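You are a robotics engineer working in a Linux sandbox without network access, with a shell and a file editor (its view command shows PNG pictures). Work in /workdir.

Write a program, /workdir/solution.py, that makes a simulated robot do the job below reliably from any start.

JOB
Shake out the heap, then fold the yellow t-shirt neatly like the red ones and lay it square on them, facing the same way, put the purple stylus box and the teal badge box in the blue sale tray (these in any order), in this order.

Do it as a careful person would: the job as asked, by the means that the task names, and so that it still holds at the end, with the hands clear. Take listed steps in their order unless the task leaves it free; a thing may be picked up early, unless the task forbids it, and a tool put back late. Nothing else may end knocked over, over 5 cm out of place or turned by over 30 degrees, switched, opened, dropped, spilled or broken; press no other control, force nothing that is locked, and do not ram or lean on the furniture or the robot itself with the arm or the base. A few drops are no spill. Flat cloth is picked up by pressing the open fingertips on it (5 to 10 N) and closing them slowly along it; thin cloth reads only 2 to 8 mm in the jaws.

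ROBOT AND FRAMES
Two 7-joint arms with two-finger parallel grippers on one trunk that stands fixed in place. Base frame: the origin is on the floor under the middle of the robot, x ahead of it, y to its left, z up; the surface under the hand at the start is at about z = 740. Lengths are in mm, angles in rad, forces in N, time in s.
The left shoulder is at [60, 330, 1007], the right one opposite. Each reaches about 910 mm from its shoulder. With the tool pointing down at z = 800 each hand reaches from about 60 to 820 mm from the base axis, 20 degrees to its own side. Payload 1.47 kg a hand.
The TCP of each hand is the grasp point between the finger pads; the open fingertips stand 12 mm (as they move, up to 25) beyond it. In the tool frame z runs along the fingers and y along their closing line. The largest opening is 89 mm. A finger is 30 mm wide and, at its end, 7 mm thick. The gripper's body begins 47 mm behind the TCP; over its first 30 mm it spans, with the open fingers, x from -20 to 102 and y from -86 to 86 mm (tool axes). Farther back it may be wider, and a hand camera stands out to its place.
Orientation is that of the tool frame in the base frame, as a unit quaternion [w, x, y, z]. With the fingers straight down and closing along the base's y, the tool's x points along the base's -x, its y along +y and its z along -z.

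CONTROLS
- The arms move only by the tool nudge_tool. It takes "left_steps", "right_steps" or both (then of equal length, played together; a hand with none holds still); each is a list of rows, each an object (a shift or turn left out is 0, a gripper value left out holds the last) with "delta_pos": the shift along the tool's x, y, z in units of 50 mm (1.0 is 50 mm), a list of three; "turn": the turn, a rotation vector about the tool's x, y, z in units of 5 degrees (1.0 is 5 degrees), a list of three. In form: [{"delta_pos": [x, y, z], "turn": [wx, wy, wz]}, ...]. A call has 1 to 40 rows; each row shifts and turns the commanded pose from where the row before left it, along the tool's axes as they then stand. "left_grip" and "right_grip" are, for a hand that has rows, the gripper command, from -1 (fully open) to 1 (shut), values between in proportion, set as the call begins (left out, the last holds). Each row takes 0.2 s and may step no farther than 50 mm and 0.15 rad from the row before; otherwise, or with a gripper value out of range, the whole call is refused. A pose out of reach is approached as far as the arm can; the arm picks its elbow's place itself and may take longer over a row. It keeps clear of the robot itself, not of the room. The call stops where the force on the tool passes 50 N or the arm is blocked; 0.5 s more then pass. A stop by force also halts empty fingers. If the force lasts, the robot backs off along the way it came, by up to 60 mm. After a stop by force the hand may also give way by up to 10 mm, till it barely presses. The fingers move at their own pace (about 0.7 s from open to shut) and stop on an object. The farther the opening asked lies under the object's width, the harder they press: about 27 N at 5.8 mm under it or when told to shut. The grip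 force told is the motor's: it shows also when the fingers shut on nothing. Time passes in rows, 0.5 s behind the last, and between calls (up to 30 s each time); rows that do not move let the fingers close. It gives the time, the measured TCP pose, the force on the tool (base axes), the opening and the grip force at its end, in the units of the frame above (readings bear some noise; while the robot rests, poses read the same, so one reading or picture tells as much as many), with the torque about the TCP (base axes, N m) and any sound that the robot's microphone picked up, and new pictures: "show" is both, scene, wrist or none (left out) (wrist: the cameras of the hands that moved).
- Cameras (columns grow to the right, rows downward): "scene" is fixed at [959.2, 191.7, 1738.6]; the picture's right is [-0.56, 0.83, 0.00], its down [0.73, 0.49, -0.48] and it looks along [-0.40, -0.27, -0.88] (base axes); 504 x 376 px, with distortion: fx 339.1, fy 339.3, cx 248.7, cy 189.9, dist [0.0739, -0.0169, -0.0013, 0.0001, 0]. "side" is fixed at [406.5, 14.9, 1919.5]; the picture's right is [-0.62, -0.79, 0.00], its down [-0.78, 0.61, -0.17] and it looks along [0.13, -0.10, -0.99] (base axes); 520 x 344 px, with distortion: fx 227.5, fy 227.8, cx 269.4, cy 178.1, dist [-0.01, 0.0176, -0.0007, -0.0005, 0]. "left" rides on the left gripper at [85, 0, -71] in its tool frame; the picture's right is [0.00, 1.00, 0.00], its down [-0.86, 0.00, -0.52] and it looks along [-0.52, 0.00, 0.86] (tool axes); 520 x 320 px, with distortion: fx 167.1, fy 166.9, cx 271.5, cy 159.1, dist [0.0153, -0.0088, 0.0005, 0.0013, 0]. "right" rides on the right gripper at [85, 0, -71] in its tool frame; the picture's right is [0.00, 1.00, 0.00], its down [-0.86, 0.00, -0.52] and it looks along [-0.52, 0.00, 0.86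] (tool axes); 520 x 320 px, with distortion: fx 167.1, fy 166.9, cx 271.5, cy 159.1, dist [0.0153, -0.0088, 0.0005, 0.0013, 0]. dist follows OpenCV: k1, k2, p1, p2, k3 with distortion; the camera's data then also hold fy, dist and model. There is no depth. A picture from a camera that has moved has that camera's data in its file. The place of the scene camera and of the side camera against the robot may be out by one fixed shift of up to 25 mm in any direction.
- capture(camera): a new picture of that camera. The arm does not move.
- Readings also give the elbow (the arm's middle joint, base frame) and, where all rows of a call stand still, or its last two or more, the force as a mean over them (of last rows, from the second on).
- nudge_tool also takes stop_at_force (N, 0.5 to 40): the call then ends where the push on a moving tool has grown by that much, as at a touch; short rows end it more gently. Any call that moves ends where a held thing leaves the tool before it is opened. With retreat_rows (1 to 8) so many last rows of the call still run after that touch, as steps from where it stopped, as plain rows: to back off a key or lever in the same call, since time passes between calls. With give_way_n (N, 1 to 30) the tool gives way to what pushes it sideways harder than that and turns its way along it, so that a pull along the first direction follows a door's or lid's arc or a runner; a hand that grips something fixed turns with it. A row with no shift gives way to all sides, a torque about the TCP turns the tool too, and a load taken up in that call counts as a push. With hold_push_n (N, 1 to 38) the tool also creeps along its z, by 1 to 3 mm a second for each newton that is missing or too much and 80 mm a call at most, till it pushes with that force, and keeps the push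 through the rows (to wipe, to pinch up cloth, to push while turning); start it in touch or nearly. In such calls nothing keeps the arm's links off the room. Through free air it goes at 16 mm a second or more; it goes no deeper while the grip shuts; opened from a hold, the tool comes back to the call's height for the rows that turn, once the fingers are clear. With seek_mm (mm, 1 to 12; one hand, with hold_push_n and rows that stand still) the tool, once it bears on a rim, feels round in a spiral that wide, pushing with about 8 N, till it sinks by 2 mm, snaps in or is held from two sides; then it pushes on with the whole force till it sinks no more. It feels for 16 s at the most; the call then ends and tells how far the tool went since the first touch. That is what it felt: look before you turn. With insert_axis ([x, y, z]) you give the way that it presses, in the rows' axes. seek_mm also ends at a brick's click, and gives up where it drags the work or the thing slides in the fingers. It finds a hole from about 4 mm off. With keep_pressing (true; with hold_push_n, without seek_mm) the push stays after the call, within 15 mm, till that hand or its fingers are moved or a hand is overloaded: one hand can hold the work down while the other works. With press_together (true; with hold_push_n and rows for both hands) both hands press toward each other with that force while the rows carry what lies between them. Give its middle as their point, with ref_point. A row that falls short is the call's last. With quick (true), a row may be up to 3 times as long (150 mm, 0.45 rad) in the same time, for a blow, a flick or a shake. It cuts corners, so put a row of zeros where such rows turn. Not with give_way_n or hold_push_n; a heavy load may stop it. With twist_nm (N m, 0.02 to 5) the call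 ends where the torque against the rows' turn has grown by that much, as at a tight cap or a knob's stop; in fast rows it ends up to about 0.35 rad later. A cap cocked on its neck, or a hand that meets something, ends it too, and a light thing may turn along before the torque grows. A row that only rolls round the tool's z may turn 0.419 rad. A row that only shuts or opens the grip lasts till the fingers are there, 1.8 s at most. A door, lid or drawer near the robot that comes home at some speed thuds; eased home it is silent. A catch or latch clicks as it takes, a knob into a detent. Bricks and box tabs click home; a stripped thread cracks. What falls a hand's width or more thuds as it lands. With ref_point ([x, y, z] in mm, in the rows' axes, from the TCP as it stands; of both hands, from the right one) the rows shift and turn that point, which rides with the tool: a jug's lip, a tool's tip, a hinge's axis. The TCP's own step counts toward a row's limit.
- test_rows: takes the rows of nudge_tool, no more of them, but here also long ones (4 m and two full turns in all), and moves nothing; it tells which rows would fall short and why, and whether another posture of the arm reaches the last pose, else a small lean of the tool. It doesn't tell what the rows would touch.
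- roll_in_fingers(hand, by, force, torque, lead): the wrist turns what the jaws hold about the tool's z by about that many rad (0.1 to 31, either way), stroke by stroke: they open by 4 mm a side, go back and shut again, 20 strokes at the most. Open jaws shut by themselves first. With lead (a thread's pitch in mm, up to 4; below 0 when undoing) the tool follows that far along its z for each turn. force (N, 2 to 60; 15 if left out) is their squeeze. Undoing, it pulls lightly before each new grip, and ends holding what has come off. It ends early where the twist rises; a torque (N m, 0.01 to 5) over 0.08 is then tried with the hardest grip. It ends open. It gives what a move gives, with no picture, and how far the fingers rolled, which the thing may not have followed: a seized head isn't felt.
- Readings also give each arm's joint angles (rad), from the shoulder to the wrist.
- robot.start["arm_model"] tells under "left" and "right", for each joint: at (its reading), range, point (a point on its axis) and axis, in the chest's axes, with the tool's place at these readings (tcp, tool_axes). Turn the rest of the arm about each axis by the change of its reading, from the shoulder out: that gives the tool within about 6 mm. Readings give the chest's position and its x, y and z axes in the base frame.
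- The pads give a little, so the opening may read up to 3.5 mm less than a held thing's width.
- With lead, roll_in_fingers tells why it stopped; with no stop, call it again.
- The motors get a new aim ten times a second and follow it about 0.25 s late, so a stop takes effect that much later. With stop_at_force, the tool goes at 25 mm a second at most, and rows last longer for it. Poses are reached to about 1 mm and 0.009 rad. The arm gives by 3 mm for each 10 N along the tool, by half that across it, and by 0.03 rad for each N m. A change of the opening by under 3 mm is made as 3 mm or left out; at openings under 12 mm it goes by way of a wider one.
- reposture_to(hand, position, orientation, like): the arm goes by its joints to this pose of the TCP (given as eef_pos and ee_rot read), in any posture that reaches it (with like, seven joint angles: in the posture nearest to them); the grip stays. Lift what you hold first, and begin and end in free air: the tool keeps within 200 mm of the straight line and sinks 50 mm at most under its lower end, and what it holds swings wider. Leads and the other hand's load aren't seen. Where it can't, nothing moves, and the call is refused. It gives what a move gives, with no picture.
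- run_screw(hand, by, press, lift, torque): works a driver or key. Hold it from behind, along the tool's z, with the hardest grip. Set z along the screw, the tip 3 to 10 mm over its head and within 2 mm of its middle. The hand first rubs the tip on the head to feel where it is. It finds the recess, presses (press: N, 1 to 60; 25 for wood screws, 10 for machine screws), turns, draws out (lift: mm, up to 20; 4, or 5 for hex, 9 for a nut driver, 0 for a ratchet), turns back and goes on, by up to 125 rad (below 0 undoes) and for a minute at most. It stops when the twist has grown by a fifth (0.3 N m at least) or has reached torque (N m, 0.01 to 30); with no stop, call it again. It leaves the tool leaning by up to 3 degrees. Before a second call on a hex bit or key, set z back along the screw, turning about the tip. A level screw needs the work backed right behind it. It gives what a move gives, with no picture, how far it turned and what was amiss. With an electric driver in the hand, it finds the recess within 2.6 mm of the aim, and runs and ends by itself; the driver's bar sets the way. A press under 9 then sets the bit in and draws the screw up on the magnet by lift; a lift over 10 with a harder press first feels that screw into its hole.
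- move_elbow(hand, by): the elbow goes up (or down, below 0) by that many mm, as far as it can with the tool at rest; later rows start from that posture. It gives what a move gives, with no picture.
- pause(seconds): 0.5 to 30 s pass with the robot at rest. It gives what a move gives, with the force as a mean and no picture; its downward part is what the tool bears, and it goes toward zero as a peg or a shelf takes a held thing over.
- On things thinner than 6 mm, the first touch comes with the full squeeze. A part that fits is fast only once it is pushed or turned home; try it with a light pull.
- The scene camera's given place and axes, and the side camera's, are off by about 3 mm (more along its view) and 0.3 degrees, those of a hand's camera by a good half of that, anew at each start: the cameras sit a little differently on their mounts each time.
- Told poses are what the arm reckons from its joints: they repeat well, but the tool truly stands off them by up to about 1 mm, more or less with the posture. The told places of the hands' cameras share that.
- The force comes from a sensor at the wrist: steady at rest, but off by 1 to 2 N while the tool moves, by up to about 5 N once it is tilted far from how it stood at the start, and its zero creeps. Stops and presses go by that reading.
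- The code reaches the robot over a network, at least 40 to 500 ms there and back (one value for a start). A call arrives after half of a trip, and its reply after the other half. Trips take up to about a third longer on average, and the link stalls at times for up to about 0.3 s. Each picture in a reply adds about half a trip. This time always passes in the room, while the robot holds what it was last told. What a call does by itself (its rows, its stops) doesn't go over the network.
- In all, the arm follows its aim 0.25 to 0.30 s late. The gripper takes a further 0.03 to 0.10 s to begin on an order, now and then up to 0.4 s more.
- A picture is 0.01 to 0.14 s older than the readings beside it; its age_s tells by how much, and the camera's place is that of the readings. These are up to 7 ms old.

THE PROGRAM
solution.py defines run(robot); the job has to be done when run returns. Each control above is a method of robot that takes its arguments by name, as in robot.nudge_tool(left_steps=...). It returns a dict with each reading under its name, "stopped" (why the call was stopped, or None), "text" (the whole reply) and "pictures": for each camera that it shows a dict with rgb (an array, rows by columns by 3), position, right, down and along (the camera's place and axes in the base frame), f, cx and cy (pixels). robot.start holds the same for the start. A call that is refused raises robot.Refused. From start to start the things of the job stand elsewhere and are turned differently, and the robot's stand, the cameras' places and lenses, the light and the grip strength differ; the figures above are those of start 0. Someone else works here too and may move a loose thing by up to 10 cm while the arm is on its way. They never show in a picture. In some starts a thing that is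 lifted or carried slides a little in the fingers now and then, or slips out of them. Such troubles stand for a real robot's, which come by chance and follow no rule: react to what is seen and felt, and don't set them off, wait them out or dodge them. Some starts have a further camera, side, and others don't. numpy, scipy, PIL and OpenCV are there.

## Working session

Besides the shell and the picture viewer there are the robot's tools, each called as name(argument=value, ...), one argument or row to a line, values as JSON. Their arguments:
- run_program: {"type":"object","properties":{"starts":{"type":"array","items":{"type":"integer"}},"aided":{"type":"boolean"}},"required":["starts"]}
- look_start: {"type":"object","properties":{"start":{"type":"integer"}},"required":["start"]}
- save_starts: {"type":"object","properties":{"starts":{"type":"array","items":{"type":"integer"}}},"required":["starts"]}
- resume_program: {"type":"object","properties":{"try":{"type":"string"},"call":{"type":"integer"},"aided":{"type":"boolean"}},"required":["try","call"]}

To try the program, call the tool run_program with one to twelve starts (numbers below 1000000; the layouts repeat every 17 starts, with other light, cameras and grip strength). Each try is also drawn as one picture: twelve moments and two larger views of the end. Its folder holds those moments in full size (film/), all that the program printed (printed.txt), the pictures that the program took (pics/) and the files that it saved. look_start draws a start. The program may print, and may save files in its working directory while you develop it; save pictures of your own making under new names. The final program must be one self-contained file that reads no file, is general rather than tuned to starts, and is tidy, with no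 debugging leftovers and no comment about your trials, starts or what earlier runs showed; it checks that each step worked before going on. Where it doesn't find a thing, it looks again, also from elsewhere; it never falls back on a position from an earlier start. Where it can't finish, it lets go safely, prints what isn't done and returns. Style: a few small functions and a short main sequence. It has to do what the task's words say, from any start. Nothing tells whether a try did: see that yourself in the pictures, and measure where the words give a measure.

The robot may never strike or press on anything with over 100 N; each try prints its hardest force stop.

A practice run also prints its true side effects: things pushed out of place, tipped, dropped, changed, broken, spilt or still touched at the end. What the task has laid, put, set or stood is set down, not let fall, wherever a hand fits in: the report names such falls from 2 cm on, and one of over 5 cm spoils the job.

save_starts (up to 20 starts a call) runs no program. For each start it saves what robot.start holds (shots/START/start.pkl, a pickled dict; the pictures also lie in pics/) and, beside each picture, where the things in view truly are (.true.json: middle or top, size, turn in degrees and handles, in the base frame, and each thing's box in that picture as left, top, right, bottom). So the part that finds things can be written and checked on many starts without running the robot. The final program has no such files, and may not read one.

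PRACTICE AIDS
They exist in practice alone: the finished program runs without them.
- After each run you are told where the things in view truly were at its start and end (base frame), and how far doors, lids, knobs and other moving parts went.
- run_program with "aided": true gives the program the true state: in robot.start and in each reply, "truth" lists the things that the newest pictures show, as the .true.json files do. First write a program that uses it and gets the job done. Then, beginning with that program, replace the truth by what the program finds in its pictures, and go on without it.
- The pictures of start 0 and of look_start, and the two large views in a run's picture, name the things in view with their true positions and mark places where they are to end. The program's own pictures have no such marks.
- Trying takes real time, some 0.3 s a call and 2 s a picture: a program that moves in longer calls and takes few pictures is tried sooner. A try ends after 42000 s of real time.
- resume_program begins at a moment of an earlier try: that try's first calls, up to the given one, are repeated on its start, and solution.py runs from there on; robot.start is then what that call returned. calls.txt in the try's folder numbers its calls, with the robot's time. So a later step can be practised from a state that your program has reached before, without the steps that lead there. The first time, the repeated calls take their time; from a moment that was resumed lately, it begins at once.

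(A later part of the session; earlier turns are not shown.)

run_program(
  starts=[34,35,37,38,41,42,43,46,47,48,49,50],
  aided=true,
)

```text
start 34: the program ran to its end; ended at 823 s after 233 calls; force stops 0; side effects: none; picture: runs/017_start34/film.png
truly, at the start (base frame, mm): yellow t-shirt middle [711.0, -528.0, 775.0], its own corners (two of the hem, then the upper outer ends) [[631.0, -521.0, 742.0], [707.0, -505.0, 741.0], [724.0, -627.0, 741.0], [653.0, -453.0, 743.0]], the middle of its top edge [802.0, -584.0, 742.0], 17% lying open; purple stylus box middle [556.0, 262.0, 761.0], turned -91.0 degrees; sale tray top [676.0, 254.0, 753.0], turned -94.0 degrees; teal badge box middle [413.0, 279.0, 760.0], turned -23.0 degrees; sale board middle [596.0, 259.0, 744.0], turned -94.0 degrees; blue sale tray middle [676.0, 254.0, 763.0], turned -94.0 degrees; folded red t-shirt middle [406.0, -524.0, 771.0], turned -91.0 degrees
truly, at the end (base frame, mm): yellow t-shirt middle [434.0, -168.0, 752.0], its own corners (two of the hem, then the upper outer ends) [[479.0, -218.0, 757.0], [348.0, 63.0, 747.0], [664.0, -82.0, 745.0], [382.0, -150.0, 769.0]], the middle of its top edge [537.0, -196.0, 742.0], 44% lying open; purple stylus box middle [674.0, 223.0, 765.0], turned 176.0 degrees; sale tray top [677.0, 254.0, 753.0], turned -94.0 degrees; teal badge box middle [678.0, 291.0, 767.0], turned -5.0 degrees; sale board middle [596.0, 259.0, 744.0], turned -94.0 degrees; blue sale tray middle [677.0, 254.0, 763.0], turned -94.0 degrees; folded red t-shirt middle [406.0, -524.0, 771.0], turned -91.0 degrees; folded red t-shirt middle [415.0, -533.0, 750.0], turned -94.0 degrees; green shorts middle [664.0, 514.0,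 773.0], its own corners (two of the hem, then the upper outer ends) [[654.0, 468.0, 741.0], [784.0, 477.0, 741.0], [783.0, 582.0, 746.0], [634.0, 607.0, 742.0]], the middle of its top edge [740.0, 534.0, 741.0], 18% lying open
truly, parts that move: furnace filter door turns from 0 (shut) to 95 (open) degrees: -0 at the start, -0 to -0 on the way, -0 at the end
Not done: shaking out, folding and stacking the yellow t-shirt (the shirt could not be spread out flat)

start 35: the program ran to its end; ended at 376 s after 110 calls; force stops 0; side effects: none; picture: runs/017_start35/film.png
truly, at the start (base frame, mm): yellow t-shirt middle [751.0, -399.0, 775.0], its own corners (two of the hem, then the upper outer ends) [[671.0, -405.0, 742.0], [744.0, -377.0, 741.0], [780.0, -494.0, 741.0], [682.0, -334.0, 743.0]], the middle of its top edge [850.0, -439.0, 742.0], 17% lying open; purple stylus box middle [565.0, 405.0, 761.0], turned -87.0 degrees; sale tray top [685.0, 405.0, 753.0], turned -90.0 degrees; teal badge box middle [307.0, 415.0, 754.0], turned 68.0 degrees; folded red t-shirt middle [395.0, -360.0, 771.0], turned -88.0 degrees; folded red t-shirt middle [405.0, -367.0, 750.0], turned -91.0 degrees; sale board middle [605.0, 405.0, 744.0], turned -90.0 degrees
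truly, at the end (base frame, mm): yellow t-shirt middle [492.0, 21.0, 746.0], its own corners (two of the hem, then the upper outer ends) [[732.0, 182.0, 746.0], [720.0, -125.0, 742.0], [404.0, -125.0, 741.0], [336.0, 144.0, 755.0]], the middle of its top edge [282.0, 7.0, 743.0], 83% lying open; purple stylus box middle [682.0, 376.0, 765.0], turned -1.0 degrees; sale tray top [686.0, 405.0, 753.0], turned -90.0 degrees; teal badge box middle [685.0, 439.0, 767.0], turned 0.0 degrees; folded red t-shirt middle [395.0, -360.0, 771.0], turned -88.0 degrees; sale board middle [605.0, 405.0, 744.0], turned -90.0 degrees; folded red t-shirt middle [405.0, -367.0, 750.0], turned -91.0 degrees; blue sale tray middle [686.0, 405.0, 763.0], turned -90.0 degrees; green shorts middle [664.0, 664.0, 773.0], its own corners (two of the hem, then the upper outer ends) [[654.0, 618.0, 741.0], [784.0, 627.0, 741.0], [783.0, 732.0, 746.0], [634.0, 757.0, 742.0]], the middle of its top edge [740.0, 684.0, 741.0], 18% lying open
Not done: shaking out, folding and stacking the yellow t-shirt (the shirt could not be spread out flat)

start 37: the program ran to its end; ended at 200 s after 75 calls; force stops 0; side effects: none; picture: runs/017_start37/film.png
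truly, at the start (base frame, mm): yellow t-shirt middle [673.0, -539.0, 775.0], its own corners (two of the hem, then the upper outer ends) [[593.0, -546.0, 742.0], [665.0, -517.0, 741.0], [704.0, -634.0, 741.0], [603.0, -475.0, 743.0]], the middle of its top edge [773.0, -577.0, 742.0], 17% lying open; purple stylus box middle [510.0, 259.0, 761.0], turned -81.0 degrees; sale tray top [629.0, 272.0, 753.0], turned -84.0 degrees; teal badge box middle [394.0, 303.0, 763.0], turned 65.0 degrees; sale board middle [550.0, 264.0, 744.0], turned -84.0 degrees; blue sale tray middle [629.0, 272.0, 763.0], turned -84.0 degrees; folded red t-shirt middle [357.0, -535.0, 771.0], turned -94.0 degrees
truly, at the end (base frame, mm): yellow t-shirt middle [346.0, -543.0, 795.0], its own corners (two of the hem, then the upper outer ends) [[470.0, -445.0, 793.0], [435.0, -584.0, 790.0], [367.0, -590.0, 803.0], [371.0, -551.0, 787.0]], the middle of its top edge [470.0, -579.0, 783.0], 29% lying open; purple stylus box middle [635.0, 247.0, 765.0], turned -173.0 degrees; sale tray top [630.0, 272.0, 753.0], turned -84.0 degrees; teal badge box middle [630.0, 307.0, 767.0], turned 6.0 degrees; sale board middle [550.0, 264.0, 744.0], turned -84.0 degrees; blue sale tray middle [630.0, 272.0, 763.0], turned -84.0 degrees; green shorts middle [614.0, 514.0, 773.0], its own corners (two of the hem, then the upper outer ends) [[604.0, 468.0, 741.0], [734.0, 477.0, 741.0], [733.0, 582.0, 746.0], [584.0, 607.0, 742.0]], the middle of its top edge [690.0, 534.0, 741.0], 18% lying open
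truly, parts that move: furnace filter door turns from 0 (shut) to 95 (open) degrees: -0 at the start, -0 to -0 on the way, -0 at the end

start 38: the program ran to its end; ended at 236 s after 94 calls; force stops 0; side effects: none; picture: runs/017_start38/film.png
truly, at the start (base frame, mm): yellow t-shirt middle [675.0, -559.0, 775.0], its own corners (two of the hem, then the upper outer ends) [[595.0, -566.0, 742.0], [667.0, -537.0, 741.0], [706.0, -654.0, 741.0], [605.0, -495.0, 743.0]], the middle of its top edge [775.0, -597.0, 742.0], 17% lying open; purple stylus box middle [518.0, 279.0, 761.0], turned -88.0 degrees; sale tray top [638.0, 277.0, 753.0], turned -91.0 degrees; teal badge box middle [379.0, 303.0, 760.0], turned 151.0 degrees; sale board middle [558.0, 278.0, 744.0], turned -91.0 degrees; folded red t-shirt middle [341.0, -504.0, 771.0], turned -88.0 degrees; blue sale tray middle [638.0, 277.0, 763.0], turned -91.0 degrees; folded red t-shirt middle [350.0, -511.0, 750.0], turned -91.0 degrees
truly, at the end (base frame, mm): yellow t-shirt middle [338.0, -511.0, 795.0], its own corners (two of the hem, then the upper outer ends) [[450.0, -447.0, 784.0], [436.0, -576.0, 786.0], [372.0, -556.0, 800.0], [378.0, -490.0, 787.0]], the middle of its top edge [468.0, -510.0, 775.0], 28% lying open; purple stylus box middle [644.0, 251.0, 765.0], turned 179.0 degrees; sale tray top [638.0, 277.0, 753.0], turned -91.0 degrees; teal badge box middle [379.0, 303.0, 760.0], turned 151.0 degrees; sale board middle [558.0, 278.0, 744.0], turned -91.0 degrees; folded red t-shirt middle [341.0, -504.0, 771.0], turned -88.0 degrees; blue sale tray middle [638.0, 277.0, 763.0], turned -91.0 degrees; folded red t-shirt middle [350.0, -511.0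, 750.0], turned -91.0 degrees; green shorts middle [614.0, 514.0, 773.0], its own corners (two of the hem, then the upper outer ends) [[604.0, 468.0, 741.0], [734.0, 477.0, 741.0], [733.0, 582.0, 746.0], [584.0, 607.0, 742.0]], the middle of its top edge [690.0, 534.0, 741.0], 18% lying open
truly, parts that move: furnace filter door turns from 0 (shut) to 95 (open) degrees: -0 at the start, -0 to -0 on the way, -0 at the end
Not done: putting the teal badge box in the tray (it did not stay in the hand or in the tray)

start 41: the program ran to its end; ended at 491 s after 149 calls; force stops 0; side effects: none; picture: runs/017_start41/film.png
truly, at the start (base frame, mm): yellow t-shirt middle [777.0, -361.0, 775.0], its own corners (two of the hem, then the upper outer ends) [[697.0, -354.0, 742.0], [773.0, -338.0, 741.0], [790.0, -460.0, 741.0], [719.0, -286.0, 743.0]], the middle of its top edge [868.0, -417.0, 742.0], 17% lying open; purple stylus box middle [601.0, 428.0, 761.0], turned -92.0 degrees; sale tray top [720.0, 419.0, 753.0], turned -95.0 degrees; teal badge box middle [513.0, 463.0, 763.0], turned 56.0 degrees; sale board middle [641.0, 425.0, 744.0], turned -95.0 degrees; blue sale tray middle [720.0, 419.0, 763.0], turned -95.0 degrees; folded red t-shirt middle [461.0, -392.0, 771.0], turned -85.0 degrees
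truly, at the end (base frame, mm): yellow t-shirt middle [457.0, -399.0, 794.0], its own corners (two of the hem, then the upper outer ends) [[562.0, -306.0, 785.0], [573.0, -493.0, 774.0], [464.0, -447.0, 791.0], [508.0, -380.0, 802.0]], the middle of its top edge [577.0, -406.0, 783.0], 30% lying open; purple stylus box middle [716.0, 388.0, 765.0], turned -5.0 degrees; sale tray top [721.0, 419.0, 753.0], turned -95.0 degrees; teal badge box middle [722.0, 452.0, 767.0], turned -5.0 degrees; sale board middle [641.0, 425.0, 744.0], turned -95.0 degrees; blue sale tray middle [721.0, 419.0, 763.0], turned -95.0 degrees; folded red t-shirt middle [461.0, -392.0, 771.0], turned -85.0 degrees; folded red t-shirt middle [475.0, -396.0, 750.0], turned -88.0 degrees; green shorts middle [714.0, 664.0, 773.0], its own corners (two of the hem, then the upper outer ends) [[704.0, 618.0, 741.0], [834.0, 627.0, 741.0], [833.0, 732.0, 746.0], [684.0, 757.0, 742.0]], the middle of its top edge [790.0, 684.0, 741.0], 18% lying open
truly, parts that move: furnace filter door turns from 0 (shut) to 95 (open) degrees: -0 at the start, -0 to -0 on the way, -0 at the end

start 42: the program ran to its end; ended at 338 s after 113 calls; force stops 0; side effects: none; picture: runs/017_start42/film.png
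truly, at the start (base frame, mm): yellow t-shirt middle [753.0, -395.0, 775.0], its own corners (two of the hem, then the upper outer ends) [[675.0, -373.0, 742.0], [753.0, -372.0, 741.0], [748.0, -495.0, 741.0], [709.0, -311.0, 743.0]], the middle of its top edge [832.0, -466.0, 742.0], 17% lying open; purple stylus box middle [600.0, 398.0, 761.0], turned -94.0 degrees; sale tray top [719.0, 384.0, 753.0], turned -97.0 degrees; teal badge box middle [460.0, 459.0, 759.0], turned -9.0 degrees; sale board middle [640.0, 393.0, 744.0], turned -97.0 degrees; blue sale tray middle [719.0, 384.0, 763.0], turned -97.0 degrees
truly, at the end (base frame, mm): yellow t-shirt middle [476.0, -78.0, 752.0], its own corners (two of the hem, then the upper outer ends) [[722.0, -13.0, 742.0], [654.0, -69.0, 741.0], [498.0, -166.0, 741.0], [399.0, 108.0, 741.0]], the middle of its top edge [365.0, -73.0, 743.0], 50% lying open; purple stylus box middle [717.0, 353.0, 765.0], turned -7.0 degrees; sale tray top [719.0, 384.0, 753.0], turned -97.0 degrees; teal badge box middle [727.0, 418.0, 767.0], turned -7.0 degrees; sale board middle [640.0, 393.0, 744.0], turned -97.0 degrees; folded red t-shirt middle [449.0, -447.0, 771.0], turned -88.0 degrees; blue sale tray middle [719.0, 384.0, 763.0], turned -97.0 degrees; folded red t-shirt middle [458.0, -454.0, 750.0], turned -91.0 degrees; green shorts middle [714.0, 614.0, 773.0], its own corners (two of the hem, then the upper outer ends) [[704.0, 568.0, 741.0], [834.0, 577.0, 741.0], [833.0, 682.0, 746.0], [684.0, 707.0, 742.0]], the middle of its top edge [790.0, 634.0, 741.0], 18% lying open
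Not done: shaking out, folding and stacking the yellow t-shirt (the shirt could not be spread out flat)

start 43: the program ran to its end; ended at 585 s after 197 calls; force stops 0; side effects: none; picture: runs/017_start43/film.png
truly, at the start (base frame, mm): yellow t-shirt middle [721.0, -350.0, 775.0], its own corners (two of the hem, then the upper outer ends) [[643.0, -371.0, 742.0], [709.0, -330.0, 741.0], [768.0, -438.0, 741.0], [640.0, -300.0, 743.0]], the middle of its top edge [826.0, -369.0, 742.0], 18% lying open; purple stylus box middle [565.0, 405.0, 761.0], turned -87.0 degrees; sale tray top [685.0, 405.0, 753.0], turned -90.0 degrees; teal badge box middle [304.0, 332.0, 754.0], turned 134.0 degrees; folded red t-shirt middle [406.0, -388.0, 771.0], turned -87.0 degrees; folded red t-shirt middle [417.0, -393.0, 750.0], turned -89.0 degrees; sale board middle [605.0, 405.0, 744.0], turned -90.0 degrees
truly, at the end (base frame, mm): yellow t-shirt middle [392.0, -391.0, 794.0], its own corners (two of the hem, then the upper outer ends) [[505.0, -294.0, 787.0], [509.0, -446.0, 788.0], [390.0, -420.0, 794.0], [421.0, -330.0, 786.0]], the middle of its top edge [517.0, -400.0, 783.0], 29% lying open; purple stylus box middle [685.0, 375.0, 765.0], turned -1.0 degrees; sale tray top [685.0, 405.0, 753.0], turned -90.0 degrees; teal badge box middle [681.0, 439.0, 767.0], turned 179.0 degrees; sale board middle [605.0, 405.0, 744.0], turned -90.0 degrees; blue sale tray middle [685.0, 405.0, 763.0], turned -90.0 degrees; folded red t-shirt middle [406.0, -388.0, 771.0], turned -87.0 degrees; folded red t-shirt middle [417.0, -393.0, 750.0], turned -89.0 degrees; green shorts middle [664.0, 664.0, 773.0], its own corners (two of the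 hem, then the upper outer ends) [[654.0, 618.0, 741.0], [784.0, 627.0, 741.0], [783.0, 732.0, 746.0], [634.0, 757.0, 742.0]], the middle of its top edge [740.0, 684.0, 741.0], 18% lying open
truly, parts that move: furnace filter door turns from 0 (shut) to 95 (open) degrees: -0 at the start, -0 to -0 on the way, -0 at the end

start 46: the program ran to its end; ended at 226 s after 79 calls; force stops 0; side effects: none; picture: runs/017_start46/film.png
truly, at the start (base frame, mm): yellow t-shirt middle [729.0, -388.0, 775.0], its own corners (two of the hem, then the upper outer ends) [[657.0, -352.0, 742.0], [734.0, -366.0, 741.0], [705.0, -485.0, 741.0], [703.0, -297.0, 743.0]], the middle of its top edge [793.0, -473.0, 742.0], 17% lying open; purple stylus box middle [568.0, 374.0, 761.0], turned -92.0 degrees; sale tray top [687.0, 364.0, 753.0], turned -95.0 degrees; teal badge box middle [451.0, 381.0, 763.0], turned 163.0 degrees; green shorts middle [664.0, 614.0, 773.0], its own corners (two of the hem, then the upper outer ends) [[654.0, 568.0, 741.0], [784.0, 577.0, 741.0], [783.0, 682.0, 746.0], [634.0, 707.0, 742.0]], the middle of its top edge [740.0, 634.0, 741.0], 18% lying open
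truly, at the end (base frame, mm): yellow t-shirt middle [407.0, -410.0, 795.0], its own corners (two of the hem, then the upper outer ends) [[493.0, -305.0, 783.0], [516.0, -468.0, 785.0], [435.0, -467.0, 799.0], [437.0, -339.0, 791.0]], the middle of its top edge [527.0, -429.0, 783.0], 29% lying open; purple stylus box middle [681.0, 339.0, 765.0], turned -5.0 degrees; sale tray top [688.0, 365.0, 753.0], turned -95.0 degrees; teal badge box middle [692.0, 398.0, 767.0], turned 175.0 degrees; sale board middle [607.0, 371.0, 744.0], turned -95.0 degrees; blue sale tray middle [688.0, 365.0, 763.0], turned -95.0 degrees; folded red t-shirt middle [407.0, -409.0, 771.0], turned -87.0 degrees; folded red t-shirt middle [419.0, -415.0, 750.0], turned -89.0 degrees; green shorts middle [664.0, 614.0, 773.0], its own corners (two of the hem, then the upper outer ends) [[654.0, 568.0, 741.0], [784.0, 577.0, 741.0], [783.0, 682.0, 746.0], [634.0, 707.0, 742.0]], the middle of its top edge [740.0, 634.0, 741.0], 18% lying open

start 47: the program ran to its end; ended at 325 s after 118 calls; force stops 0; side effects: none; picture: runs/017_start47/film.png
truly, at the start (base frame, mm): yellow t-shirt middle [783.0, -328.0, 775.0], its own corners (two of the hem, then the upper outer ends) [[711.0, -291.0, 742.0], [788.0, -306.0, 741.0], [758.0, -425.0, 741.0], [758.0, -237.0, 743.0]], the middle of its top edge [846.0, -414.0, 742.0], 17% lying open; purple stylus box middle [614.0, 472.0, 761.0], turned -88.0 degrees; sale tray top [734.0, 469.0, 753.0], turned -91.0 degrees; teal badge box middle [492.0, 491.0, 763.0], turned -16.0 degrees; folded red t-shirt middle [455.0, -318.0, 771.0], turned -86.0 degrees; folded red t-shirt middle [468.0, -322.0, 750.0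], turned -88.0 degrees
truly, at the end (base frame, mm): yellow t-shirt middle [454.0, -326.0, 795.0], its own corners (two of the hem, then the upper outer ends) [[552.0, -229.0, 790.0], [563.0, -389.0, 787.0], [471.0, -365.0, 789.0], [470.0, -295.0, 801.0]], the middle of its top edge [570.0, -342.0, 783.0], 31% lying open; purple stylus box middle [733.0, 444.0, 765.0], turned -2.0 degrees; sale tray top [734.0, 469.0, 753.0], turned -91.0 degrees; teal badge box middle [742.0, 506.0, 767.0], turned -1.0 degrees; sale board middle [654.0, 471.0, 744.0], turned -91.0 degrees; blue sale tray middle [734.0, 469.0, 763.0], turned -91.0 degrees; folded red t-shirt middle [455.0, -318.0, 771.0], turned -86.0 degrees; folded red t-shirt middle [468.0, -322.0, 750.0], turned -88.0 degrees; green shorts middle [714.0, 714.0, 773.0], its own corners (two of the hem, then the upper outer ends) [[704.0, 668.0, 741.0], [834.0, 677.0, 741.0], [833.0, 782.0, 746.0], [684.0, 807.0, 742.0]], the middle of its top edge [790.0, 734.0, 741.0], 18% lying open
truly, parts that move: furnace filter door turns from 0 (shut) to 95 (open) degrees: -0 at the start, -0 to -0 on the way, -0 at the end

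start 48: the program ran to its end; ended at 344 s after 115 calls; force stops 0; side effects: none; picture: runs/017_start48/film.png
truly, at the start (base frame, mm): yellow t-shirt middle [775.0, -324.0, 775.0], its own corners (two of the hem, then the upper outer ends) [[700.0, -293.0, 742.0], [778.0, -302.0, 741.0], [756.0, -423.0, 741.0], [743.0, -235.0, 743.0]], the middle of its top edge [844.0, -405.0, 742.0], 17% lying open; purple stylus box middle [611.0, 453.0, 761.0], turned -81.0 degrees; sale tray top [730.0, 466.0, 753.0], turned -84.0 degrees; teal badge box middle [525.0, 542.0, 761.0], turned -69.0 degrees; folded red t-shirt middle [452.0, -320.0, 771.0], turned -87.0 degrees; folded red t-shirt middle [462.0, -325.0, 750.0], turned -90.0 degrees
truly, at the end (base frame, mm): yellow t-shirt middle [433.0, -327.0, 795.0], its own corners (two of the hem, then the upper outer ends) [[547.0, -235.0, 786.0], [557.0, -398.0, 786.0], [420.0, -363.0, 796.0], [456.0, -324.0, 786.0]], the middle of its top edge [550.0, -344.0, 786.0], 28% lying open; purple stylus box middle [735.0, 435.0, 765.0], turned 6.0 degrees; sale tray top [730.0, 466.0, 753.0], turned -84.0 degrees; teal badge box middle [720.0, 497.0, 767.0], turned -175.0 degrees; sale board middle [651.0, 458.0, 744.0], turned -84.0 degrees; blue sale tray middle [730.0, 466.0, 763.0], turned -84.0 degrees; folded red t-shirt middle [452.0, -320.0, 771.0], turned -87.0 degrees; folded red t-shirt middle [462.0, -325.0, 750.0], turned -90.0 degrees; green shorts middle [714.0, 714.0, 773.0], its own corners (two of the hem, then the upper outer ends) [[704.0, 668.0, 741.0], [834.0, 677.0, 741.0], [833.0, 782.0, 746.0], [684.0, 807.0, 742.0]], the middle of its top edge [790.0, 734.0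, 741.0], 18% lying open
truly, parts that move: furnace filter door turns from 0 (shut) to 95 (open) degrees: -0 at the start, -0 to -0 on the way, -0 at the end

start 49: the program ran to its end; ended at 312 s after 104 calls; force stops 0; side effects: none; picture: runs/017_start49/film.png
truly, at the start (base frame, mm): yellow t-shirt middle [751.0, -345.0, 775.0], its own corners (two of the hem, then the upper outer ends) [[675.0, -373.0, 742.0], [738.0, -326.0, 741.0], [805.0, -429.0, 741.0], [667.0, -302.0, 743.0]], the middle of its top edge [857.0, -357.0, 742.0], 18% lying open; purple stylus box middle [555.0, 480.0, 761.0], turned -87.0 degrees; sale tray top [675.0, 480.0, 753.0], turned -90.0 degrees; teal badge box middle [484.0, 519.0, 763.0], turned -109.0 degrees; sale board middle [595.0, 480.0, 744.0], turned -90.0 degrees; folded red t-shirt middle [412.0, -330.0, 771.0], turned -93.0 degrees; folded red t-shirt middle [421.0, -341.0, 750.0], turned -95.0 degrees; blue sale tray middle [675.0, 480.0, 763.0], turned -90.0 degrees
truly, at the end (base frame, mm): yellow t-shirt middle [412.0, -334.0, 795.0], its own corners (two of the hem, then the upper outer ends) [[516.0, -285.0, 791.0], [507.0, -415.0, 786.0], [422.0, -301.0, 786.0], [468.0, -310.0, 798.0]], the middle of its top edge [534.0, -356.0, 778.0], 29% lying open; purple stylus box middle [676.0, 452.0, 765.0], turned 0.0 degrees; sale tray top [675.0, 481.0, 753.0], turned -90.0 degrees; teal badge box middle [675.0, 515.0, 767.0], turned -180.0 degrees; sale board middle [595.0, 480.0, 744.0], turned -90.0 degrees; blue sale tray middle [675.0, 481.0, 763.0], turned -90.0 degrees; folded red t-shirt middle [412.0, -330.0, 771.0], turned -93.0 degrees; folded red t-shirt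 middle [421.0, -341.0, 750.0], turned -95.0 degrees; green shorts middle [664.0, 714.0, 773.0], its own corners (two of the hem, then the upper outer ends) [[654.0, 668.0, 741.0], [784.0, 677.0, 741.0], [783.0, 782.0, 746.0], [634.0, 807.0, 742.0]], the middle of its top edge [740.0, 734.0, 741.0], 18% lying open
truly, parts that move: furnace filter door turns from 0 (shut) to 95 (open) degrees: -0 at the start, -0 to -0 on the way, -0 at the end

start 50: the program ran to its end; ended at 214 s after 74 calls; force stops 0; side effects: none; picture: runs/017_start50/film.png
truly, at the start (base frame, mm): yellow t-shirt middle [750.0, -332.0, 775.0], its own corners (two of the hem, then the upper outer ends) [[672.0, -350.0, 742.0], [740.0, -311.0, 741.0], [794.0, -422.0, 741.0], [672.0, -278.0, 743.0]], the middle of its top edge [854.0, -356.0, 742.0], 18% lying open; purple stylus box middle [552.0, 472.0, 761.0], turned -99.0 degrees; sale tray top [669.0, 448.0, 753.0], turned -102.0 degrees; teal badge box middle [475.0, 581.0, 762.0], turned 6.0 degrees; folded red t-shirt middle [402.0, -331.0, 771.0], turned -81.0 degrees; folded red t-shirt middle [416.0, -331.0, 750.0], turned -84.0 degrees; sale board middle [591.0, 464.0, 744.0], turned -102.0 degrees; blue sale tray middle [669.0, 448.0, 763.0], turned -102.0 degrees
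truly, at the end (base frame, mm): yellow t-shirt middle [378.0, -340.0, 794.0], its own corners (two of the hem, then the upper outer ends) [[494.0, -238.0, 802.0], [497.0, -367.0, 788.0], [416.0, -381.0, 795.0], [408.0, -337.0, 787.0]], the middle of its top edge [498.0, -333.0, 786.0], 29% lying open; purple stylus box middle [665.0, 417.0, 765.0], turned -13.0 degrees; sale tray top [670.0, 448.0, 753.0], turned -102.0 degrees; teal badge box middle [678.0, 480.0, 767.0], turned -12.0 degrees; sale board middle [591.0, 464.0, 744.0], turned -102.0 degrees; blue sale tray middle [670.0, 448.0, 763.0], turned -102.0 degrees; folded red t-shirt middle [402.0, -331.0, 771.0], turned -81.0 degrees; folded red t-shirt middle [416.0, -331.0, 750.0], turned -84.0 degrees; green shorts middle [664.0, 714.0, 773.0], its own corners (two of the hem, then the upper outer ends) [[654.0, 668.0, 741.0], [784.0, 677.0, 741.0], [783.0, 782.0, 746.0], [634.0, 807.0, 742.0]], the middle of its top edge [740.0, 734.0, 741.0], 18% lying open
truly, parts that move: furnace filter door turns from 0 (shut) to 95 (open) degrees: -0 at the start, -0 to -0 on the way, -0 at the end
```

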